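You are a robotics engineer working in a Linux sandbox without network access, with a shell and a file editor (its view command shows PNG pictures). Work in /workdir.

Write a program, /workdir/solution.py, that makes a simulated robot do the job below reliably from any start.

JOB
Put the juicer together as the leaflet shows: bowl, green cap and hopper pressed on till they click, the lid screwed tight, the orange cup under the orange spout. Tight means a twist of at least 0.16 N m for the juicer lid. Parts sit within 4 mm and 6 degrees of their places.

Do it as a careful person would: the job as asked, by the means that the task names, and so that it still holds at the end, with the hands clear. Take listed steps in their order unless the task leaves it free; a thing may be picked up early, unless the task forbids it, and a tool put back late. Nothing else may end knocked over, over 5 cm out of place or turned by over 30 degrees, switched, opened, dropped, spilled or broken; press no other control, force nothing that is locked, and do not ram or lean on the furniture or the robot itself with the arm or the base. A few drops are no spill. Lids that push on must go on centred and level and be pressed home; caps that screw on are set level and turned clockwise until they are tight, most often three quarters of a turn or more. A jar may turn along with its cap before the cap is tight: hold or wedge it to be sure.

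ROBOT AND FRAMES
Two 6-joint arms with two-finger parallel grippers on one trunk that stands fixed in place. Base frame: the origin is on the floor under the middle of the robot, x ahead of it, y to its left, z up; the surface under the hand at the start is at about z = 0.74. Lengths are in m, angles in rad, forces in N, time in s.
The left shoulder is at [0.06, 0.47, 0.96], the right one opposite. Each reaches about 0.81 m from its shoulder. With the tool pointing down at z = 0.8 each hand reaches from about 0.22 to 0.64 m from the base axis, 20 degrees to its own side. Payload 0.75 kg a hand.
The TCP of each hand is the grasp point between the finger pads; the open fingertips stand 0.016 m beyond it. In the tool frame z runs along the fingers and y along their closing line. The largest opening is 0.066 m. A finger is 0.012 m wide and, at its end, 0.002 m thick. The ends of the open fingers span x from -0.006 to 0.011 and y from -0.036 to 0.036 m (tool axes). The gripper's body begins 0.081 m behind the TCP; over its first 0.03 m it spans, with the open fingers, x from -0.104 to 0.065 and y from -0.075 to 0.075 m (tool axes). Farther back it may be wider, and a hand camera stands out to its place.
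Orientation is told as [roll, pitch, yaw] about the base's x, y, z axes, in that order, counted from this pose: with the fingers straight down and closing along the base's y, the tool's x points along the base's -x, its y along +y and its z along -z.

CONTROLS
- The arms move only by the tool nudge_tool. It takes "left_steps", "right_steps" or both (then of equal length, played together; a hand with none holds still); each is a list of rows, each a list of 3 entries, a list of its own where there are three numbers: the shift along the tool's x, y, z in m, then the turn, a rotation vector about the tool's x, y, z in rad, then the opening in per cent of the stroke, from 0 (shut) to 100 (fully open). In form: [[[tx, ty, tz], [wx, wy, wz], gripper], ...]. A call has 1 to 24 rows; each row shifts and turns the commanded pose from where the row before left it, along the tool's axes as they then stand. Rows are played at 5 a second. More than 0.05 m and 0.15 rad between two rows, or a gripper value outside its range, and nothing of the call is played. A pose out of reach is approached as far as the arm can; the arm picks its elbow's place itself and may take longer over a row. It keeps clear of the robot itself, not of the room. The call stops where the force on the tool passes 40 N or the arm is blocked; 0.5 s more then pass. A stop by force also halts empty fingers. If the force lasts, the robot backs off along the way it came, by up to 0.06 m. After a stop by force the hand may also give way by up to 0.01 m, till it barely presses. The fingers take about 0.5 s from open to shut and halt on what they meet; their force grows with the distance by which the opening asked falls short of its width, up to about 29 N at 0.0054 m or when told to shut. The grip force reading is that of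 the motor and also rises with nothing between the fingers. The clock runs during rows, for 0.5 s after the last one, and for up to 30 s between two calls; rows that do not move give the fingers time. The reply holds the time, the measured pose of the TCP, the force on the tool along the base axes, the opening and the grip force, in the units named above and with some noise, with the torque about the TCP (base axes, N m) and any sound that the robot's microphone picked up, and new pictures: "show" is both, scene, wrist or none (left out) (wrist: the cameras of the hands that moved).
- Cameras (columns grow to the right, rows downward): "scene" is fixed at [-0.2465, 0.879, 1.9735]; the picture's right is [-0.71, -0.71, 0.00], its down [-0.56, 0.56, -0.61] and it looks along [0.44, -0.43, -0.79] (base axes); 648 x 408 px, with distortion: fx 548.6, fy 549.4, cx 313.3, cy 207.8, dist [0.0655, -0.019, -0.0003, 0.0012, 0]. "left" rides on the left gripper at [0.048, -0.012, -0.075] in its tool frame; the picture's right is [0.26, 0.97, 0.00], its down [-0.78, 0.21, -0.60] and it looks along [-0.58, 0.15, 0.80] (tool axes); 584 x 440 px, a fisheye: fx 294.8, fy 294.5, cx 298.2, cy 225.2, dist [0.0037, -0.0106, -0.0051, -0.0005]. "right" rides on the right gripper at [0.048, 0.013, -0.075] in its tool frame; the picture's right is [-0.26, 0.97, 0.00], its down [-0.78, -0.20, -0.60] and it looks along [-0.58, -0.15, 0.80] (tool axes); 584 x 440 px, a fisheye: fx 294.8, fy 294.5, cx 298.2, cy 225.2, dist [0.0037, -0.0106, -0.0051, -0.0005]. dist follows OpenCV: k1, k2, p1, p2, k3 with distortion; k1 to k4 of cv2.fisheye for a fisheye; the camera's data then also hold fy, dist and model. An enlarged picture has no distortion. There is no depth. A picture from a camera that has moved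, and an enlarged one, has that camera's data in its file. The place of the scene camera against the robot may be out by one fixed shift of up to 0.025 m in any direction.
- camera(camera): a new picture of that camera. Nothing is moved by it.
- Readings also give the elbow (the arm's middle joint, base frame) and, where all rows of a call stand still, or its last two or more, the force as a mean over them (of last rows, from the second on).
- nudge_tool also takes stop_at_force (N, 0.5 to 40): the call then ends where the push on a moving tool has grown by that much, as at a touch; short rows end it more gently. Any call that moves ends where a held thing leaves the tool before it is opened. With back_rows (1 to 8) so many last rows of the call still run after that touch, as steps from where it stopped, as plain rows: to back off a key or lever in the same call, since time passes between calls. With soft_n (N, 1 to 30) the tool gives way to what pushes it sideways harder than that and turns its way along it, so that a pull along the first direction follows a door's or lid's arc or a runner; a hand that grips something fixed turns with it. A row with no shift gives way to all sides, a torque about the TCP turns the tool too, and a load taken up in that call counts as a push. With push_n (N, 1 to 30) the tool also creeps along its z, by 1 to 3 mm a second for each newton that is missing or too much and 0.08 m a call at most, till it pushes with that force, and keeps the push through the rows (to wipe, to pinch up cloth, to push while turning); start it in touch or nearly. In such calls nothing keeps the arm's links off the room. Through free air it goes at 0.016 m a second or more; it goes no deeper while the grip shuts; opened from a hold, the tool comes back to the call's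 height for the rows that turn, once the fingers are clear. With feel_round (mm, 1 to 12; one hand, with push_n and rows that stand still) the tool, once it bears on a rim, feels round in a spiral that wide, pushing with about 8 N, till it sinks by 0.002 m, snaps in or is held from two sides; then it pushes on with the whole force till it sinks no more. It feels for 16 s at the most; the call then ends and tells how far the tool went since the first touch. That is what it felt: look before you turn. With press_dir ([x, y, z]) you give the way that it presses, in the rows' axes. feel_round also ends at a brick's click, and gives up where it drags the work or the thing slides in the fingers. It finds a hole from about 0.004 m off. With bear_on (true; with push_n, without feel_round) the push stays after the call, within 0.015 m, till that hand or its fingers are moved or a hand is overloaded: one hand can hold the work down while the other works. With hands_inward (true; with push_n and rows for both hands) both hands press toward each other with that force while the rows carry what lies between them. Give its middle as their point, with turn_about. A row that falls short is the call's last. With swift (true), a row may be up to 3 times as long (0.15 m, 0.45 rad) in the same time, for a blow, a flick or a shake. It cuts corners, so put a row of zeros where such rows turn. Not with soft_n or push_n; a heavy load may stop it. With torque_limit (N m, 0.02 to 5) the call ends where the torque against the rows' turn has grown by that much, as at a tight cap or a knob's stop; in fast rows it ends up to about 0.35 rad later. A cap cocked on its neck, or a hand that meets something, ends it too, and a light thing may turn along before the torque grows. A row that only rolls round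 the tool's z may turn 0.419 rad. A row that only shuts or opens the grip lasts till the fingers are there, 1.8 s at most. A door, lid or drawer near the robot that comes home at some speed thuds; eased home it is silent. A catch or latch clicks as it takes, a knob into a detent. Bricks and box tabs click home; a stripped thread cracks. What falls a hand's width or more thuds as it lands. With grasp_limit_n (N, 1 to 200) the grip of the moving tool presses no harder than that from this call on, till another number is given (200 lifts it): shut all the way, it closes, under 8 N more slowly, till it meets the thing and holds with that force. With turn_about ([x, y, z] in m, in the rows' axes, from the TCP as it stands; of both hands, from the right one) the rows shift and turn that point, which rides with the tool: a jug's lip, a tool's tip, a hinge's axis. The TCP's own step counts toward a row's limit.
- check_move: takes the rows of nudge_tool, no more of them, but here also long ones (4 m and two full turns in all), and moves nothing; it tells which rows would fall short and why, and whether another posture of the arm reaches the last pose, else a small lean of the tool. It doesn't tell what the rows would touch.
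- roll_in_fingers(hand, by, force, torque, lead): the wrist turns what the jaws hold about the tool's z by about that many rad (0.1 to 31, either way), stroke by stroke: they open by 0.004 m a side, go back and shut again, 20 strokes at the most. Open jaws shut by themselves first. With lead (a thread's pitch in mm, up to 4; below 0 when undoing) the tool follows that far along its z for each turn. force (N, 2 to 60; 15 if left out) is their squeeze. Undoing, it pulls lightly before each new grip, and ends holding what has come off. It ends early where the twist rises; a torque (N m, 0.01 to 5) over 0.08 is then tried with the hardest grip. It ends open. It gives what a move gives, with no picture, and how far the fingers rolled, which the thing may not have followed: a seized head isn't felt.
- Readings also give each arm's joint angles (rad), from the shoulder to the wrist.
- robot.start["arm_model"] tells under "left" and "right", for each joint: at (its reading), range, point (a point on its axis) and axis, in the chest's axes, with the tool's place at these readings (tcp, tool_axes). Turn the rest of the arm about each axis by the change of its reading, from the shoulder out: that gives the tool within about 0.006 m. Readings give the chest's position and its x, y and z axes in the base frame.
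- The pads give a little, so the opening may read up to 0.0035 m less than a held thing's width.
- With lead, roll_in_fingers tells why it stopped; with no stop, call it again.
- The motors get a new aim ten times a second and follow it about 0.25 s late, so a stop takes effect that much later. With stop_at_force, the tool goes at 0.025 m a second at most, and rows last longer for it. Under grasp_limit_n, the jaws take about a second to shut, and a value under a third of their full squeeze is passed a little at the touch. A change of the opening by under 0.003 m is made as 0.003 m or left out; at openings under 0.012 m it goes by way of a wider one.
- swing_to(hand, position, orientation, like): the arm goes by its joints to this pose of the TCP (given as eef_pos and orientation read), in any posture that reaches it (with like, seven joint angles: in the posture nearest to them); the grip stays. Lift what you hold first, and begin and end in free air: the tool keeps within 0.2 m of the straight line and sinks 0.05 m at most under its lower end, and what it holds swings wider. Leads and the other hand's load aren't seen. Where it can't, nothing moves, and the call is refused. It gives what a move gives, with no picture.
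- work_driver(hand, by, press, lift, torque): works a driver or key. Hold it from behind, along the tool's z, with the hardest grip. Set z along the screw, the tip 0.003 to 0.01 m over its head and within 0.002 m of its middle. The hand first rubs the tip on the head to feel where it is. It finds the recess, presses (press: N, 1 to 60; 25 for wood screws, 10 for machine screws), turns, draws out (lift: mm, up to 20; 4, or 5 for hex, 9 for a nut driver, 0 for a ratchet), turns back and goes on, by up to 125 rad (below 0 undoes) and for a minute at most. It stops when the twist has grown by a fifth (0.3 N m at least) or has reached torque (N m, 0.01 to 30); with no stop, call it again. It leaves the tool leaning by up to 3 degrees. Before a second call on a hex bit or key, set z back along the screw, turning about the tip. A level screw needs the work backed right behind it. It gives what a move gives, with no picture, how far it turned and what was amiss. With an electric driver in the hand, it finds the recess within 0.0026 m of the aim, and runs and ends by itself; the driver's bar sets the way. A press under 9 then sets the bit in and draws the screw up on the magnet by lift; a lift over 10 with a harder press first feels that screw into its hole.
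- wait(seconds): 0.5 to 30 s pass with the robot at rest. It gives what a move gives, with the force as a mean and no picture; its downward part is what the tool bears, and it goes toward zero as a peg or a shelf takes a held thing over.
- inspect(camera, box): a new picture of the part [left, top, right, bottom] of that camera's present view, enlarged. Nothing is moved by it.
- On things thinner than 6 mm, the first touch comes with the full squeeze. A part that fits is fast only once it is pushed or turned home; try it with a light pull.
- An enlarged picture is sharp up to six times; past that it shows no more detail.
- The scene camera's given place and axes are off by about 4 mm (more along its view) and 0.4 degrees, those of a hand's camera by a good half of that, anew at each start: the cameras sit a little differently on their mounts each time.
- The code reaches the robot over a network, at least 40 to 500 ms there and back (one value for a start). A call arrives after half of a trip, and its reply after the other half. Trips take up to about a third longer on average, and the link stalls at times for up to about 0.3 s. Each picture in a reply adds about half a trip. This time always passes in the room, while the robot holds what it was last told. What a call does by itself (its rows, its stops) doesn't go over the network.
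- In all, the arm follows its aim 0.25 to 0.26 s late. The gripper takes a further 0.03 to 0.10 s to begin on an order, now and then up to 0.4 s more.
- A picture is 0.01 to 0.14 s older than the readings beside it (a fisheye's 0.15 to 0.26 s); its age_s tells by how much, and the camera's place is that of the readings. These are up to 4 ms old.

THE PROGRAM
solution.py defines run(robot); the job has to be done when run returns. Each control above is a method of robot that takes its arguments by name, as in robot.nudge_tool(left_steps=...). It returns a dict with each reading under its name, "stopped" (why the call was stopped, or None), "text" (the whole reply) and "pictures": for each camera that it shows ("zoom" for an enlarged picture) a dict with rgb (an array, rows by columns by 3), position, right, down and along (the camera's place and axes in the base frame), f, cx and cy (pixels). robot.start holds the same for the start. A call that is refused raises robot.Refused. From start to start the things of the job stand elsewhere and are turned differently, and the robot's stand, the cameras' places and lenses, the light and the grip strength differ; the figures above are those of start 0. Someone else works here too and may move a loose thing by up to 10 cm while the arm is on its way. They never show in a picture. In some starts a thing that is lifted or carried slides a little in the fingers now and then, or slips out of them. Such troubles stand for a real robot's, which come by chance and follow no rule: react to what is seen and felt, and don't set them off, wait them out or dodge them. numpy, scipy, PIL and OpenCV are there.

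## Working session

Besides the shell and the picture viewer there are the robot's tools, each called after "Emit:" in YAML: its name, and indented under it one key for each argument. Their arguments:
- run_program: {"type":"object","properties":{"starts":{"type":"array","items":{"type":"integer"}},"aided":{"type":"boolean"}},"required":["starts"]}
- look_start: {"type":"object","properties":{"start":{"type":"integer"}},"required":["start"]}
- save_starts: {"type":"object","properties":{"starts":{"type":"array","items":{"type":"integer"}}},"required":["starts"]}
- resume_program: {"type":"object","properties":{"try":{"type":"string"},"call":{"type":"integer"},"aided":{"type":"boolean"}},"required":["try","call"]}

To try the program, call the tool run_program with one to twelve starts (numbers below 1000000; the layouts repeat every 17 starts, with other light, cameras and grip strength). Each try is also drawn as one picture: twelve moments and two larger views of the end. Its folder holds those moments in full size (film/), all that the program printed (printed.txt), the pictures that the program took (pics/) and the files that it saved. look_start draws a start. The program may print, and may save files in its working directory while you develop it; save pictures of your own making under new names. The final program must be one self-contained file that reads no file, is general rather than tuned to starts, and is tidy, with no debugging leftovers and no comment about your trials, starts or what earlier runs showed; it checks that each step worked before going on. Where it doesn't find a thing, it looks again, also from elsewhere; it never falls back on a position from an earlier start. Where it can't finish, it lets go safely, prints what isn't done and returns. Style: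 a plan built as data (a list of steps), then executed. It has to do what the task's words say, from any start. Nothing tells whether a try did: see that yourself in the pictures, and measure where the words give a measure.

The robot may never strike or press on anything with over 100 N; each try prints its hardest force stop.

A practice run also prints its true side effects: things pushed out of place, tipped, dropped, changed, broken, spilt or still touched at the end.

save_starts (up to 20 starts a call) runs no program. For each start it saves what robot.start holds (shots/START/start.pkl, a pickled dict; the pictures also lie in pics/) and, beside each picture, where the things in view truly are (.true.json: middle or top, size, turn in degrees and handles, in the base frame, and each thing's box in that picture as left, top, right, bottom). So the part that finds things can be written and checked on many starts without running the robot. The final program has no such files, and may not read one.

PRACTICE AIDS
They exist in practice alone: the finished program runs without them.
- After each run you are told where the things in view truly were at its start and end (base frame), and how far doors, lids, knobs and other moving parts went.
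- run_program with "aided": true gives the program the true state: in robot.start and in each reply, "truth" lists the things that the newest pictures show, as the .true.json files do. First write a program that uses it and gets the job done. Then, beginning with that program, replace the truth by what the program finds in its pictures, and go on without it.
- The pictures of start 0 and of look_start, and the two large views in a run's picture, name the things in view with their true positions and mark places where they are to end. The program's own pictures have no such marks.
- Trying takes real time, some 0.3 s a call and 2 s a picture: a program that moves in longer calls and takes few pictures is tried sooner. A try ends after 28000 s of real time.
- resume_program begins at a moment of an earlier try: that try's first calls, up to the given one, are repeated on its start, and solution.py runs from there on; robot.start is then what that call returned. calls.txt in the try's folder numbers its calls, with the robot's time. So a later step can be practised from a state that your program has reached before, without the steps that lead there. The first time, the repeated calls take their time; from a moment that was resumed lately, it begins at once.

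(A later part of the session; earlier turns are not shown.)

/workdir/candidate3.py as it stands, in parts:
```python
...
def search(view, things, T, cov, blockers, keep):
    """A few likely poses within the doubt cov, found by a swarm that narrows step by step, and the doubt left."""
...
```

```bash
cd /workdir/runs; grep -E "VERDICT" 073*/log.txt | cut -c1-100; grep -E "^==|push|snap|TROUBLE|VERDICT|TRUTH" 074_start85/log.txt | cut -c1-130 | uniq | head -40
```

```text
VERDICT FAIL [] snaps 2 t 1488.8 
== lid call 415 t=0
    push 8 z 892.4 F [-13.5   2.8  10.4] q5 -1.53 Tz 0.19
    push 14 z 886.3 F [-8.2 -0.4 11.7] q5 -1.59 Tz 0.19
   [424 t=752.0] {'push_n': 19.66705758748327} heard: snap
    push 20 z 885.8 F [-12.9  -0.3  24.7] q5 -1.64 Tz 0.19
  press [426 t=754.9] cpu 3.2 bowl snaps 3
== lid call 426 t=754.9
== hopper call 426 t=754.9
== hopper call 440 t=788.0
   [444] review pusher 0.89 n=222 d=[ 0.8 -0.5 -2.1] [ 0.1 -0.  -0. ]
== hopper call 449 t=812.2
== hopper call 462 t=840.2
== hopper call 484 t=873.0
    push 8 z 1009.0 F [ 6.2 -3.8 12.3] q5 -0.02 Tz 0.01
    push 15 z 1009.0 F [ 5.5 -3.4 15.9] q5 -0.02 Tz 0.01
    push 21 z 1008.9 F [ 3.  -2.1 20.9] q5 -0.02 Tz 0.02
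   [495 t=892.9] {'push_n': 25.932232795267655} heard: snap
    push 26 z 1008.3 F [ 3.2 -3.4 30.2] q5 -0.02 Tz 0.02
  press [497 t=895.7] cpu 1.2 hopper snaps 4
== hopper call 497 t=895.7
== pusher call 497 t=895.7
   [500] sight pusher 0.71 n=306 d=[11.7 -4.4  8.5] [-0.9 -0.8  0. ]
   [504] sight pusher 0.81 n=370 d=[-0.6  0.6  0.2] [ 0.1  0.1 -0.1]
   [512] check_hold pusher 0.78 n=319 d=[-0.8  1.3  0.2] [ 1.1  1.1 -0. ]
== pusher call 512 t=925.1
   [514] check_hold pusher 0.78 n=319 d=[ 0.1 -0.   0. ] [-0. -0.  0.]
== pusher call 520 t=945.8
   [525] sight pusher 0.79 n=325 d=[-1.  -1.8  0.1] [ 0.2  0.1 -0. ]
   [529] sight pusher 0.83 n=425 d=[ 0.  -0.  -0.2] [ 0.  0. -0.]
   [534] check_hold pusher 0.84 n=371 d=[-0.2  0.4  0.3] [-0.2  0.9 -0. ]
== pusher call 534 t=974.4
   [536] check_hold pusher 0.81 n=371 d=[-0.1  0.1  0. ] [0.1 0.1 0. ]
   [540] check_hold pusher 0.82 n=371 d=[0. 0. 0.] [ 0. -0.  0.]
  offer [547 t=994.5] cpu 3.2 REL pusher est [-0.8 -0.6 47.2] true [ 1.  -1.  46.8] tilt 0
   [550] check_hold pusher 0.78 n=373 d=[-0.3  1.4  0.3] [0.9 0.1 0. ]
  rests_in [550 t=1001.5] cpu 0.0 True 0.1 REL pusher est [-0.2 -0.9  0.3] true [ 2.  -2.  -0.2] tilt 0
   [553] look_on_juicer pusher 0.83 n=273 d=[-0.8 -1.4  1.1] [-0.4 -0.2  0. ]
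  rests_in [553 t=1005.8] cpu 0.0 True 0.5 REL pusher est [ 0.4 -1.5  1.1] true [ 2.  -2.  -0.2] tilt 0
== pusher call 553 t=1005.8
VERDICT FAIL ['cap [1.1 3.2 0. ] tilt 0'] snaps 4 t 1013.6 
```

```bash
cd /workdir/dev; cat build.py; cat head.txt; python build.py; wc -l ../solution.py; cp ../solution.py ../candidate3.py; ls ..; ls . | tr '\n' ' '
```

```text
import re
head=open('/workdir/dev/head.txt').read()
parts=[]
for m in 'geo parts vis find kin arm bench plan job'.split():
    s=open(f'/workdir/dev/{m}.py').read()
    s=re.sub(r'^from (geo|parts|vis|find|kin|arm|bench|plan) import \*\n+','',s)
    parts.append(s.strip('\n'))
open('/workdir/solution.py','w').write(head+'\n\n\n'.join(parts)+'\n')
"""Puts the juicer together as its leaflet shows.

PLAN lists the steps. Every part is found by its colour and fitted by its edges to a model of
its shape; the same fits tell where the hands truly are and how a part lies in the fingers.
The left arm assembles, the right arm hands over what the left one cannot reach.
"""
1987 ../solution.py
candidate3.py
dev
fallback1.py
fallback2.py
mm.py
mont.py
pics
r.sh
runs
shots
show.sh
solution.py
start0
sum.sh
v
__pycache__ _a.py a2.py a3.py a4.py a5.py a_stiff.py arm.py armerr.py b0.txt b1.txt b_diag.py b_fit.py b_res.py b_var.py bench.py bench0.pkl bench1.pkl build.py bundle.py cases.pkl colours.py colours2.py dbg.py dl.py ed.py err_12.pkl err_21.pkl err_4.pkl exp.py find.py fing.py fing2.py fit_auger.pkl fit_base.pkl fit_bowl.pkl fit_cap.pkl fit_frame.pkl fit_hopper.pkl fit_juice.pkl fit_lid.pkl fit_pulp.pkl fit_pusher.pkl fit_strainer.pkl fmask.py fric.py geo.py head.txt job.py kin.py off.py old1 old2 old3 p0.txt p1.txt parts.py plan.py rzmap.py shapefit.py shapes0.py shapes1.py side.py slides.py slips.py stats.py stiff.pkl stub.txt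 t.py t8.py t9.py t_cap.py t_col.py t_f.py t_find.py t_find2.py t_find3.py t_hand.py t_leaf.py t_map.py t_plan.py t_press.py t_room.py t_touch.py v2.py vis.py x.py x2.py x3.py x4.py x5.py x6.py x_b.py x_cap.py x_drop.py x_lid.py x_off.py x_pull.py x_stiff.py 
```

```bash
cd /workdir; wc -l solution.py; cmp solution.py candidate3.py && echo same; python - <<'E'
import ast,re,collections
src=open('/workdir/solution.py').read()
t=ast.parse(src)
defs=[]
for n in ast.walk(t):
    if isinstance(n,(ast.FunctionDef,ast.ClassDef)): defs.append(n.name)
for n in t.body:
    if isinstance(n,ast.Assign):
        for x in n.targets:
            for m in ast.walk(x):
                if isinstance(m,ast.Name): defs.append(m.id)
    if isinstance(n,(ast.Import,ast.ImportFrom)):
        for a in n.names: defs.append((a.asname or a.name).split('.')[0])
for d in sorted(set(defs)):
    c=len(re.findall(r'\b'+re.escape(d)+r'\b',src))
    if c<2: print('unused',d)
# unused locals
for f in ast.walk(t):
    if isinstance(f,ast.FunctionDef):
        st=set();ld=set()
        for m in ast.walk(f):
            if isinstance(m,ast.Name):
                (st if isinstance(m.ctx,ast.Store) else ld).add(m.id)
        u=[x for x in st-ld if x!='_']
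        if u: print('local',f.name,u)
        args=[a.arg for a in f.args.args+f.args.kwonlyargs if a.arg not in ld and a.arg!='self']
        if args: print('arg',f.name,args)
print(max(len(l) for l in src.splitlines()))
print([l for l in src.splitlines() if re.search(r'\b(open\(|pickle|dbg|truth|savez|imwrite|start \d|TODO|debug)',l)])
E
```

```text
1987 solution.py
same
129
[]
```

Emit:
run_program:
  starts: [200,201,202,203,204,212]

```text
start 200: the program ran to its end; ended at 543 s after 417 calls; force stops 0; side effects: none; picture: runs/075_start200/film.png
truly, at the start (base frame, m): juicer base middle [0.446, 0.296, 0.802], turned -96.0 degrees; juice cup middle [0.319, 0.058, 0.779], turned -121.0 degrees; pulp cup middle [0.336, -0.112, 0.779], turned -69.0 degrees; wiper frame middle [0.558, 0.769, 0.775], turned 110.0 degrees; juicer strainer middle [0.559, 0.042, 0.782], turned 97.0 degrees; juicer auger middle [0.288, 0.23, 0.787], turned -59.0 degrees; food pusher middle [0.445, 0.067, 0.786], turned 17.0 degrees; juicer bowl middle [0.322, 0.647, 0.77], turned -78.0 degrees; drip stop cap middle [0.314, 0.341, 0.751], turned 77.0 degrees; juicer lid middle [0.504, 0.551, 0.792], turned -92.0 degrees; juicer hopper middle [0.563, -0.193, 0.758], turned 137.0 degrees; juicer leaflet middle [0.73, 0.355, 0.873], turned -78.0 degrees
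truly, at the end (base frame, m): juicer base middle [0.446, 0.296, 0.802], turned -96.0 degrees; juice cup middle [0.433, 0.178, 0.791], turned -142.0 degrees; pulp cup middle [0.459, 0.412, 0.791], turned -55.0 degrees; wiper frame middle [0.445, 0.295, 0.875], turned 104.0 degrees; juicer strainer middle [0.447, 0.296, 0.883], turned 179.0 degrees; juicer auger middle [0.445, 0.297, 0.891], turned -34.0 degrees; food pusher middle [0.446, 0.295, 0.995], turned 26.0 degrees; juicer bowl middle [0.458, 0.292, 0.865], turned -97.0 degrees; drip stop cap middle [0.435, 0.205, 0.874], turned -48.0 degrees; juicer lid middle [0.446, 0.296, 0.938], turned -158.0 degrees; juicer hopper middle [0.446, 0.296, 0.997], turned 157.0 degrees
The juicer is put together.

start 201: the program ran to its end; ended at 644 s after 458 calls; force stops 0; side effects: none; picture: runs/075_start201/film.png
truly, at the start (base frame, m): juicer base middle [0.43, 0.301, 0.802], turned 14.0 degrees; juice cup middle [0.393, -0.265, 0.779], turned 136.0 degrees; pulp cup middle [0.312, -0.165, 0.779], turned -69.0 degrees; wiper frame middle [0.407, 0.758, 0.775], turned -172.0 degrees; juicer strainer middle [0.472, 0.093, 0.782], turned 132.0 degrees; juicer auger middle [0.279, -0.047, 0.787], turned -25.0 degrees; food pusher middle [0.511, -0.036, 0.786], turned -96.0 degrees; juicer bowl middle [0.305, 0.552, 0.77], turned -98.0 degrees; drip stop cap middle [0.321, 0.134, 0.751], turned 157.0 degrees; juicer lid middle [0.624, 0.569, 0.792], turned -86.0 degrees; juicer hopper middle [0.543, -0.217, 0.758], turned 78.0 degrees; juicer leaflet middle [0.756, 0.188, 0.873], turned -87.0 degrees
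truly, at the end (base frame, m): juicer base middle [0.43, 0.301, 0.802], turned 14.0 degrees; juice cup middle [0.545, 0.328, 0.791], turned -177.0 degrees; pulp cup middle [0.315, 0.271, 0.791], turned 18.0 degrees; wiper frame middle [0.428, 0.3, 0.875], turned 128.0 degrees; juicer strainer middle [0.428, 0.3, 0.883], turned 159.0 degrees; juicer auger middle [0.428, 0.301, 0.891], turned 32.0 degrees; food pusher middle [0.429, 0.299, 0.995], turned -83.0 degrees; juicer bowl middle [0.43, 0.313, 0.865], turned 14.0 degrees; drip stop cap middle [0.519, 0.323, 0.874], turned -130.0 degrees; juicer lid middle [0.43, 0.301, 0.938], turned -17.0 degrees; juicer hopper middle [0.43, 0.301, 0.997], turned 135.0 degrees
The juicer is put together.

start 202: the program ran to its end; ended at 917 s after 545 calls; force stops 0; side effects: none; picture: runs/075_start202/film.png
truly, at the start (base frame, m): juicer base middle [0.348, 0.106, 0.802], turned 2.0 degrees; juice cup middle [0.43, -0.098, 0.779], turned 155.0 degrees; pulp cup middle [0.265, -0.261, 0.779], turned -49.0 degrees; wiper frame middle [0.529, 0.566, 0.775], turned -33.0 degrees; juicer strainer middle [0.616, -0.155, 0.782], turned -22.0 degrees; juicer auger middle [0.328, -0.052, 0.787], turned 178.0 degrees; food pusher middle [0.42, -0.215, 0.786], turned 121.0 degrees; juicer bowl middle [0.276, 0.425, 0.77], turned -105.0 degrees; drip stop cap middle [0.338, -0.155, 0.751], turned -127.0 degrees; juicer lid middle [0.494, 0.352, 0.792], turned 151.0 degrees; juicer hopper middle [0.509, -0.339, 0.758], turned 164.0 degrees; juicer leaflet middle [0.704, 0.139, 0.873], turned -90.0 degrees
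truly, at the end (base frame, m): juicer base middle [0.348, 0.106, 0.802], turned 2.0 degrees; juice cup middle [0.467, 0.11, 0.791], turned -114.0 degrees; pulp cup middle [0.229, 0.099, 0.791], turned 72.0 degrees; wiper frame middle [0.348, 0.104, 0.875], turned -107.0 degrees; juicer strainer middle [0.347, 0.107, 0.883], turned 7.0 degrees; juicer auger middle [0.349, 0.105, 0.891], turned -141.0 degrees; food pusher middle [0.349, 0.104, 0.995], turned 168.0 degrees; juicer bowl middle [0.351, 0.118, 0.865], turned 2.0 degrees; drip stop cap middle [0.44, 0.109, 0.874], turned 35.0 degrees; juicer lid middle [0.348, 0.106, 0.938], turned 93.0 degrees; juicer hopper middle [0.348, 0.106, 0.997], turned -175.0 degrees
The juicer is put together.

start 203: the program ran to its end; ended at 779 s after 490 calls; force stops 0; side effects: none; picture: runs/075_start203/film.png
truly, at the start (base frame, m): juicer base middle [0.437, 0.203, 0.802], turned -93.0 degrees; juice cup middle [0.308, -0.126, 0.779], turned 171.0 degrees; pulp cup middle [0.288, -0.282, 0.779], turned -52.0 degrees; wiper frame middle [0.479, 0.713, 0.775], turned 30.0 degrees; juicer strainer middle [0.545, -0.051, 0.782], turned -70.0 degrees; juicer auger middle [0.268, 0.106, 0.787], turned -105.0 degrees; food pusher middle [0.249, -0.032, 0.786], turned 124.0 degrees; juicer bowl middle [0.273, 0.513, 0.77], turned -103.0 degrees; drip stop cap middle [0.314, 0.258, 0.751], turned 23.0 degrees; juicer lid middle [0.455, 0.478, 0.792], turned -96.0 degrees; juicer hopper middle [0.501, -0.253, 0.758], turned -117.0 degrees
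truly, at the end (base frame, m): juicer base middle [0.437, 0.203, 0.802], turned -93.0 degrees; juice cup middle [0.431, 0.085, 0.791], turned -89.0 degrees; pulp cup middle [0.445, 0.322, 0.791], turned -24.0 degrees; wiper frame middle [0.437, 0.203, 0.875], turned -55.0 degrees; juicer strainer middle [0.437, 0.203, 0.883], turned 4.0 degrees; juicer auger middle [0.437, 0.205, 0.891], turned -80.0 degrees; food pusher middle [0.437, 0.203, 0.995], turned 104.0 degrees; juicer bowl middle [0.449, 0.2, 0.865], turned -93.0 degrees; drip stop cap middle [0.432, 0.111, 0.874], turned 8.0 degrees; juicer lid middle [0.437, 0.203, 0.938], turned -159.0 degrees; juicer hopper middle [0.437, 0.203, 0.997], turned -44.0 degrees
wiper: the wiper is not where it was
The juicer is put together.

start 204: the program ran to its end; ended at 823 s after 507 calls; force stops 0; side effects: none; picture: runs/075_start204/film.png
truly, at the start (base frame, m): juicer base middle [0.459, 0.206, 0.802], turned -2.0 degrees; juice cup middle [0.324, 0.031, 0.779], turned 159.0 degrees; pulp cup middle [0.317, -0.076, 0.779], turned -30.0 degrees; wiper frame middle [0.658, 0.704, 0.775], turned -154.0 degrees; juicer strainer middle [0.559, -0.015, 0.782], turned -88.0 degrees; juicer auger middle [0.449, 0.015, 0.787], turned -95.0 degrees; food pusher middle [0.343, -0.195, 0.786], turned -55.0 degrees; juicer bowl middle [0.375, 0.602, 0.77], turned -76.0 degrees; drip stop cap middle [0.458, -0.198, 0.751], turned -151.0 degrees; juicer lid middle [0.598, 0.482, 0.792], turned 166.0 degrees; juicer hopper middle [0.58, -0.209, 0.758], turned -85.0 degrees
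truly, at the end (base frame, m): juicer base middle [0.459, 0.205, 0.802], turned -2.0 degrees; juice cup middle [0.578, 0.201, 0.791], turned -158.0 degrees; pulp cup middle [0.342, 0.209, 0.791], turned 28.0 degrees; wiper frame middle [0.459, 0.205, 0.875], turned 56.0 degrees; juicer strainer middle [0.458, 0.206, 0.883], turned 14.0 degrees; juicer auger middle [0.458, 0.207, 0.891], turned -79.0 degrees; food pusher middle [0.46, 0.205, 0.995], turned -13.0 degrees; juicer bowl middle [0.462, 0.217, 0.865], turned -2.0 degrees; drip stop cap middle [0.551, 0.202, 0.874], turned -32.0 degrees; juicer lid middle [0.459, 0.205, 0.938], turned 108.0 degrees; juicer hopper middle [0.459, 0.205, 0.997], turned 9.0 degrees
The juicer is put together.

start 212: the program ran to its end; ended at 757 s after 438 calls; force stops 0; side effects: none; picture: runs/075_start212/film.png
truly, at the start (base frame, m): juicer base middle [0.501, 0.302, 0.802], turned -87.0 degrees; juice cup middle [0.251, 0.063, 0.779], turned -79.0 degrees; pulp cup middle [0.272, -0.089, 0.779], turned 153.0 degrees; wiper frame middle [0.431, 0.851, 0.775], turned -163.0 degrees; juicer strainer middle [0.306, 0.198, 0.782], turned -65.0 degrees; juicer auger middle [0.49, -0.174, 0.787], turned 53.0 degrees; food pusher middle [0.355, 0.014, 0.786], turned 65.0 degrees; juicer bowl middle [0.304, 0.637, 0.77], turned -93.0 degrees; drip stop cap middle [0.646, 0.101, 0.751], turned 43.0 degrees; juicer lid middle [0.549, 0.597, 0.792], turned 96.0 degrees; juicer hopper middle [0.589, -0.043, 0.758], turned -58.0 degrees; juicer leaflet middle [0.741, 0.356, 0.873], turned -92.0 degrees
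truly, at the end (base frame, m): juicer base middle [0.501, 0.302, 0.802], turned -87.0 degrees; juice cup middle [0.508, 0.183, 0.791], turned -133.0 degrees; pulp cup middle [0.497, 0.419, 0.791], turned -159.0 degrees; wiper frame middle [0.502, 0.302, 0.875], turned 128.0 degrees; juicer strainer middle [0.502, 0.301, 0.883], turned -49.0 degrees; juicer auger middle [0.501, 0.3, 0.891], turned 131.0 degrees; food pusher middle [0.503, 0.301, 0.995], turned 97.0 degrees; juicer bowl middle [0.513, 0.299, 0.865], turned -87.0 degrees; drip stop cap middle [0.505, 0.21, 0.874], turned 151.0 degrees; juicer lid middle [0.501, 0.302, 0.938], turned 32.0 degrees; juicer hopper middle [0.501, 0.302, 0.997], turned -41.0 degrees
The juicer is put together.
```

```bash
cd /workdir; cmp solution.py candidate3.py && echo same; ls runs | tail -8; ls runs/075_start200; cat runs/075_start200/printed.txt
```

```text
same
073_start119
074_start85
075_start200
075_start201
075_start202
075_start203
075_start204
075_start212
calls.txt
film
film.png
pics
printed.txt
solution.py
The juicer is put together.
```

View /workdir/runs/075_start202/film.png

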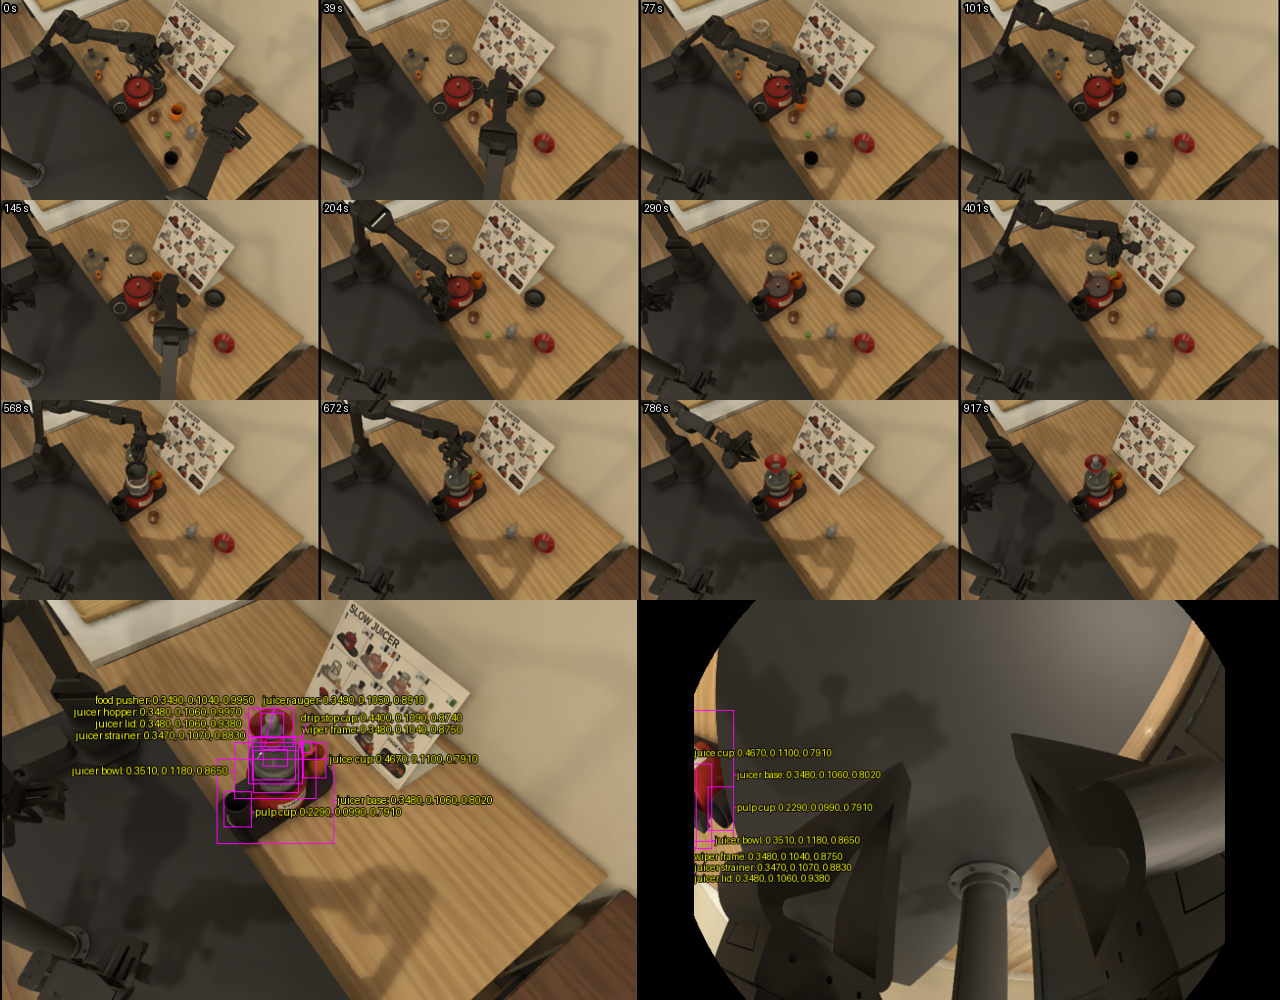

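```bash
cd /workdir/runs; head -5 075_start200/calls.txt | cut -c1-300; grep -n -i -E "click|torque|thud|crack" 075_start200/calls.txt | cut -c1-260 | head -40
```

```text
1 3.5 s nudge_tool
2 6.5 s nudge_tool
3 10.7 s nudge_tool
4 10.7 s inspect
5 13.5 s inspect
```

Emit:
run_program:
  starts: [206,207,208,209,210,211]

```text
start 206: the program ran to its end; ended at 409 s after 275 calls; force stops 0; side effects: none; picture: runs/076_start206/film.png
truly, at the start (base frame, m): juicer base middle [0.397, 0.1, 0.802], turned -90.0 degrees; juice cup middle [0.241, -0.283, 0.779], turned 111.0 degrees; pulp cup middle [0.368, -0.376, 0.779], turned 58.0 degrees; wiper frame middle [0.543, 0.502, 0.775], turned -5.0 degrees; juicer strainer middle [0.364, -0.256, 0.782], turned -95.0 degrees; juicer auger middle [0.253, -0.415, 0.787], turned -158.0 degrees; food pusher middle [0.245, 0.027, 0.786], turned -33.0 degrees; juicer bowl middle [0.28, 0.401, 0.77], turned -74.0 degrees; drip stop cap middle [0.271, 0.176, 0.751], turned 21.0 degrees; juicer lid middle [0.472, 0.345, 0.792], turned -176.0 degrees; juicer hopper middle [0.522, -0.228, 0.758], turned -106.0 degrees
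truly, at the end (base frame, m): juicer base middle [0.397, 0.1, 0.802], turned -90.0 degrees; juice cup middle [0.397, -0.019, 0.791], turned 154.0 degrees; pulp cup middle [0.398, 0.217, 0.791], turned -1.0 degrees; wiper frame middle [0.543, 0.502, 0.775], turned -5.0 degrees; juicer strainer middle [0.364, -0.256, 0.782], turned -95.0 degrees; juicer auger middle [0.253, -0.415, 0.787], turned -158.0 degrees; food pusher middle [0.245, 0.027, 0.786], turned -33.0 degrees; juicer bowl middle [0.409, 0.097, 0.865], turned -90.0 degrees; drip stop cap middle [0.367, 0.442, 0.751], turned 136.0 degrees; juicer lid middle [0.472, 0.345, 0.792], turned -176.0 degrees; juicer hopper middle [0.522, -0.228, 0.758], turned -106.0 degrees
cap: the cap doesn't go into its seat
cap: no arm can bring the cap to its place
cap: no arm can bring the cap to its place
cap: no arm can bring the cap to its place
cap: no arm can bring the cap to its place
cap: no arm can bring the cap to its place
cap: no arm can bring the cap to its place
cap: no arm can bring the cap to its place
cap: no arm can bring the cap to its place
cap: no arm can bring the cap to its place
Not done (too many troubles): cap, wiper, strainer, auger, lid, hopper, pusher

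start 207: the program ran to its end; ended at 766 s after 502 calls; force stops 0; side effects: none; picture: runs/076_start207/film.png
truly, at the start (base frame, m): juicer base middle [0.346, 0.349, 0.802], turned -4.0 degrees; juice cup middle [0.363, -0.088, 0.779], turned 126.0 degrees; pulp cup middle [0.238, -0.048, 0.779], turned 116.0 degrees; wiper frame middle [0.433, 0.764, 0.775], turned 45.0 degrees; juicer strainer middle [0.409, 0.091, 0.782], turned 107.0 degrees; juicer auger middle [0.282, 0.175, 0.787], turned -178.0 degrees; food pusher middle [0.383, 0.203, 0.786], turned 29.0 degrees; juicer bowl middle [0.255, 0.634, 0.77], turned 94.0 degrees; drip stop cap middle [0.452, 0.201, 0.751], turned -76.0 degrees; juicer lid middle [0.496, 0.551, 0.792], turned 107.0 degrees; juicer hopper middle [0.567, -0.096, 0.758], turned -133.0 degrees; juicer leaflet middle [0.721, 0.245, 0.873], turned -88.0 degrees
truly, at the end (base frame, m): juicer base middle [0.346, 0.349, 0.802], turned -4.0 degrees; juice cup middle [0.465, 0.34, 0.791], turned 38.0 degrees; pulp cup middle [0.228, 0.356, 0.791], turned 101.0 degrees; wiper frame middle [0.345, 0.349, 0.875], turned -20.0 degrees; juicer strainer middle [0.346, 0.348, 0.883], turned 115.0 degrees; juicer auger middle [0.347, 0.349, 0.891], turned -136.0 degrees; food pusher middle [0.346, 0.347, 0.995], turned 42.0 degrees; juicer bowl middle [0.35, 0.36, 0.865], turned -4.0 degrees; drip stop cap middle [0.438, 0.343, 0.874], turned 71.0 degrees; juicer lid middle [0.346, 0.349, 0.938], turned 43.0 degrees; juicer hopper middle [0.346, 0.349, 0.997], turned 15.0 degrees
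The juicer is put together.

start 208: the program ran to its end; ended at 761 s after 443 calls; force stops 0; side effects: none; picture: runs/076_start208/film.png
truly, at the start (base frame, m): juicer base middle [0.465, 0.301, 0.802], turned -90.0 degrees; juice cup middle [0.313, 0.404, 0.779], turned 40.0 degrees; pulp cup middle [0.277, -0.057, 0.779], turned -163.0 degrees; wiper frame middle [0.515, 0.7, 0.775], turned 141.0 degrees; juicer strainer middle [0.627, 0.055, 0.782], turned 97.0 degrees; juicer auger middle [0.351, 0.046, 0.787], turned -48.0 degrees; food pusher middle [0.485, 0.084, 0.786], turned 74.0 degrees; juicer bowl middle [0.3, 0.626, 0.77], turned 93.0 degrees; drip stop cap middle [0.44, -0.178, 0.751], turned -28.0 degrees; juicer lid middle [0.525, 0.544, 0.792], turned -90.0 degrees; juicer hopper middle [0.626, -0.091, 0.758], turned 43.0 degrees
truly, at the end (base frame, m): juicer base middle [0.465, 0.301, 0.802], turned -90.0 degrees; juice cup middle [0.467, 0.182, 0.791], turned -10.0 degrees; pulp cup middle [0.465, 0.418, 0.791], turned -164.0 degrees; wiper frame middle [0.465, 0.3, 0.875], turned 94.0 degrees; juicer strainer middle [0.465, 0.301, 0.883], turned -163.0 degrees; juicer auger middle [0.465, 0.302, 0.891], turned -17.0 degrees; food pusher middle [0.466, 0.3, 0.995], turned 104.0 degrees; juicer bowl middle [0.477, 0.298, 0.865], turned -90.0 degrees; drip stop cap middle [0.466, 0.209, 0.874], turned -119.0 degrees; juicer lid middle [0.465, 0.301, 0.938], turned -149.0 degrees; juicer hopper middle [0.465, 0.301, 0.997], turned 137.0 degrees
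wiper: the lid is not where it was
The juicer is put together.

start 209: the program ran to its end; ended at 695 s after 495 calls; force stops 0; side effects: none; picture: runs/076_start209/film.png
truly, at the start (base frame, m): juicer base middle [0.478, 0.297, 0.802], turned -92.0 degrees; juice cup middle [0.327, 0.181, 0.779], turned 43.0 degrees; pulp cup middle [0.464, -0.247, 0.779], turned 115.0 degrees; wiper frame middle [0.63, 0.726, 0.775], turned -92.0 degrees; juicer strainer middle [0.574, 0.053, 0.782], turned 15.0 degrees; juicer auger middle [0.463, 0.032, 0.787], turned -167.0 degrees; food pusher middle [0.41, -0.117, 0.786], turned 107.0 degrees; juicer bowl middle [0.432, 0.707, 0.77], turned 89.0 degrees; drip stop cap middle [0.343, 0.431, 0.751], turned 91.0 degrees; juicer lid middle [0.63, 0.561, 0.792], turned 99.0 degrees; juicer hopper middle [0.663, -0.136, 0.758], turned 137.0 degrees
truly, at the end (base frame, m): juicer base middle [0.478, 0.297, 0.802], turned -92.0 degrees; juice cup middle [0.474, 0.177, 0.791], turned 11.0 degrees; pulp cup middle [0.484, 0.414, 0.791], turned 137.0 degrees; wiper frame middle [0.478, 0.296, 0.875], turned -21.0 degrees; juicer strainer middle [0.478, 0.296, 0.883], turned 73.0 degrees; juicer auger middle [0.479, 0.297, 0.891], turned -139.0 degrees; food pusher middle [0.477, 0.295, 0.995], turned 152.0 degrees; juicer bowl middle [0.49, 0.293, 0.865], turned -92.0 degrees; drip stop cap middle [0.475, 0.205, 0.874], turned 16.0 degrees; juicer lid middle [0.478, 0.297, 0.938], turned 29.0 degrees; juicer hopper middle [0.478, 0.297, 0.997], turned 157.0 degrees
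pulp cup: the pulp cup is not where it was
The juicer is put together.

start 210: the program ran to its end; ended at 718 s after 466 calls; force stops 0; side effects: none; picture: runs/076_start210/film.png
truly, at the start (base frame, m): juicer base middle [0.395, 0.204, 0.802], turned 174.0 degrees; juice cup middle [0.27, -0.086, 0.779], turned 43.0 degrees; pulp cup middle [0.313, -0.241, 0.779], turned -165.0 degrees; wiper frame middle [0.626, 0.701, 0.775], turned 9.0 degrees; juicer strainer middle [0.514, 0.022, 0.782], turned -32.0 degrees; juicer auger middle [0.317, 0.05, 0.787], turned -81.0 degrees; food pusher middle [0.368, -0.105, 0.786], turned -79.0 degrees; juicer bowl middle [0.314, 0.582, 0.77], turned -82.0 degrees; drip stop cap middle [0.452, -0.089, 0.751], turned 68.0 degrees; juicer lid middle [0.568, 0.52, 0.792], turned -121.0 degrees; juicer hopper middle [0.533, -0.192, 0.758], turned -145.0 degrees; juicer leaflet middle [0.743, 0.151, 0.873], turned -98.0 degrees
truly, at the end (base frame, m): juicer base middle [0.395, 0.204, 0.802], turned 175.0 degrees; juice cup middle [0.279, 0.215, 0.791], turned 158.0 degrees; pulp cup middle [0.513, 0.192, 0.791], turned -126.0 degrees; wiper frame middle [0.394, 0.203, 0.875], turned -134.0 degrees; juicer strainer middle [0.394, 0.205, 0.883], turned -97.0 degrees; juicer auger middle [0.394, 0.205, 0.891], turned -57.0 degrees; food pusher middle [0.395, 0.205, 0.995], turned -53.0 degrees; juicer bowl middle [0.391, 0.193, 0.865], turned 175.0 degrees; drip stop cap middle [0.303, 0.213, 0.874], turned 5.0 degrees; juicer lid middle [0.395, 0.204, 0.938], turned 176.0 degrees; juicer hopper middle [0.395, 0.204, 0.997], turned -105.0 degrees
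The juicer is put together.

start 211: the program ran to its end; ended at 684 s after 448 calls; force stops 0; side effects: none; picture: runs/076_start211/film.png
truly, at the start (base frame, m): juicer base middle [0.447, 0.2, 0.802], turned -90.0 degrees; juice cup middle [0.308, -0.044, 0.779], turned -32.0 degrees; pulp cup middle [0.314, -0.181, 0.779], turned 107.0 degrees; wiper frame middle [0.669, 0.512, 0.775], turned -91.0 degrees; juicer strainer middle [0.446, -0.098, 0.782], turned -179.0 degrees; juicer auger middle [0.577, 0.115, 0.787], turned 82.0 degrees; food pusher middle [0.32, 0.149, 0.786], turned -113.0 degrees; juicer bowl middle [0.284, 0.493, 0.77], turned -90.0 degrees; drip stop cap middle [0.389, -0.003, 0.751], turned -92.0 degrees; juicer lid middle [0.494, 0.449, 0.792], turned -87.0 degrees; juicer hopper middle [0.453, -0.314, 0.758], turned 1.0 degrees
truly, at the end (base frame, m): juicer base middle [0.447, 0.2, 0.802], turned -90.0 degrees; juice cup middle [0.448, 0.082, 0.791], turned -47.0 degrees; pulp cup middle [0.449, 0.318, 0.791], turned 107.0 degrees; wiper frame middle [0.448, 0.2, 0.875], turned 148.0 degrees; juicer strainer middle [0.447, 0.201, 0.883], turned -179.0 degrees; juicer auger middle [0.447, 0.199, 0.891], turned 37.0 degrees; food pusher middle [0.448, 0.201, 0.995], turned -115.0 degrees; juicer bowl middle [0.459, 0.197, 0.865], turned -90.0 degrees; drip stop cap middle [0.447, 0.108, 0.874], turned -50.0 degrees; juicer lid middle [0.447, 0.2, 0.938], turned -146.0 degrees; juicer hopper middle [0.447, 0.2, 0.997], turned 12.0 degrees
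The juicer is put together.
```

```bash
cd /workdir/runs/076_start206; ls pics | tail -60 | tr '\n' ' '; sed -n 170,275p calls.txt | tr '\n' ';'
```

```text
184_zoom.json 184_zoom.png 185_zoom.json 185_zoom.png 188_zoom.json 188_zoom.png 190_zoom.json 190_zoom.png 207_zoom.json 207_zoom.png 208_zoom.json 208_zoom.png 210_zoom.json 210_zoom.png 216_zoom.json 216_zoom.png 218_zoom.json 218_zoom.png 219_zoom.json 219_zoom.png 223_zoom.json 223_zoom.png 224_zoom.json 224_zoom.png 240_zoom.json 240_zoom.png 241_zoom.json 241_zoom.png 245_zoom.json 245_zoom.png 247_zoom.json 247_zoom.png 259_zoom.json 259_zoom.png 262_zoom.json 262_zoom.png 275_zoom.json 275_zoom.png 277_zoom.json 277_zoom.png 288_zoom.json 288_zoom.png 290_zoom.json 290_zoom.png 292_zoom.json 292_zoom.png 295_zoom.json 295_zoom.png 297_zoom.json 297_zoom.png 299_zoom.json 299_zoom.png 301_zoom.json 301_zoom.png 303_zoom.json 303_zoom.png 306_zoom.json 306_zoom.png 308_zoom.json 308_zoom.png 170 251.2 s nudge_tool;171 252.5 s nudge_tool;172 254.2 s nudge_tool;173 260.5 s nudge_tool;174 263.7 s nudge_tool;175 263.9 s inspect;176 264.4 s inspect;177 267.0 s nudge_tool;178 267.1 s inspect;179 268.5 s nudge_tool;180 270.6 s nudge_tool;181 272.9 s nudge_tool;182 275.0 s nudge_tool;183 275.1 s inspect;184 280.8 s nudge_tool;185 280.9 s inspect;186 281.3 s inspect;187 283.4 s nudge_tool;188 284.5 s nudge_tool;189 285.5 s nudge_tool;190 285.7 s inspect;191 286.1 s inspect;192 287.5 s nudge_tool;193 288.4 s nudge_tool;194 289.3 s nudge_tool;195 290.2 s nudge_tool;196 291.1 s nudge_tool;197 291.9 s nudge_tool;198 292.8 s nudge_tool;199 293.7 s nudge_tool;200 294.6 s nudge_tool;201 295.4 s nudge_tool;202 296.3 s nudge_tool;203 298.8 s nudge_tool;204 300.7 s nudge_tool;205 301.8 s nudge_tool;206 301.9 s inspect;207 302.4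 s inspect;208 309.3 s nudge_tool;209 310.4 s nudge_tool;210 310.5 s inspect;211 312.6 s nudge_tool;212 312.8 s inspect;213 313.9 s nudge_tool;214 314.8 s nudge_tool;215 315.7 s nudge_tool;216 316.6 s nudge_tool;217 317.5 s nudge_tool;218 318.3 s nudge_tool;219 319.2 s nudge_tool;220 320.1 s nudge_tool;221 321.0 s nudge_tool;222 323.5 s nudge_tool;223 324.5 s nudge_tool;224 324.7 s inspect;225 326.6 s nudge_tool;226 326.8 s inspect;227 327.9 s nudge_tool;228 328.8 s nudge_tool;229 329.7 s nudge_tool;230 330.6 s nudge_tool;231 331.4 s nudge_tool;232 332.3 s nudge_tool;233 333.2 s nudge_tool;234 334.1 s nudge_tool;235 334.9 s nudge_tool;236 338.0 s nudge_tool;237 340.3 s nudge_tool;238 341.4 s nudge_tool;239 341.5 s inspect;240 343.3 s nudge_tool;241 343.5 s inspect;242 344.7 s nudge_tool;243 345.6 s nudge_tool;244 346.4 s nudge_tool;245 347.3 s nudge_tool;246 348.2 s nudge_tool;247 349.1 s nudge_tool;248 349.9 s nudge_tool;249 353.0 s nudge_tool;250 354.1 s nudge_tool;251 354.3 s inspect;252 355.6 s nudge_tool;253 355.8 s inspect;254 359.7 s nudge_tool;255 359.9 s inspect;256 363.8 s nudge_tool;257 363.9 s inspect;258 367.8 s nudge_tool;259 368.0 s inspect;260 371.8 s nudge_tool;261 371.9 s inspect;262 375.8 s nudge_tool;263 375.9 s inspect;264 380.0 s nudge_tool;265 380.2 s inspect;266 384.1 s nudge_tool;267 384.2 s inspect;268 388.0 s nudge_tool;269 388.1 s inspect;270 396.1 s nudge_tool;271 397.8 s nudge_tool;272 399.1 s nudge_tool;273 401.4 s nudge_tool;274 405.1 s nudge_tool;275 408.6 s nudge_tool;
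```

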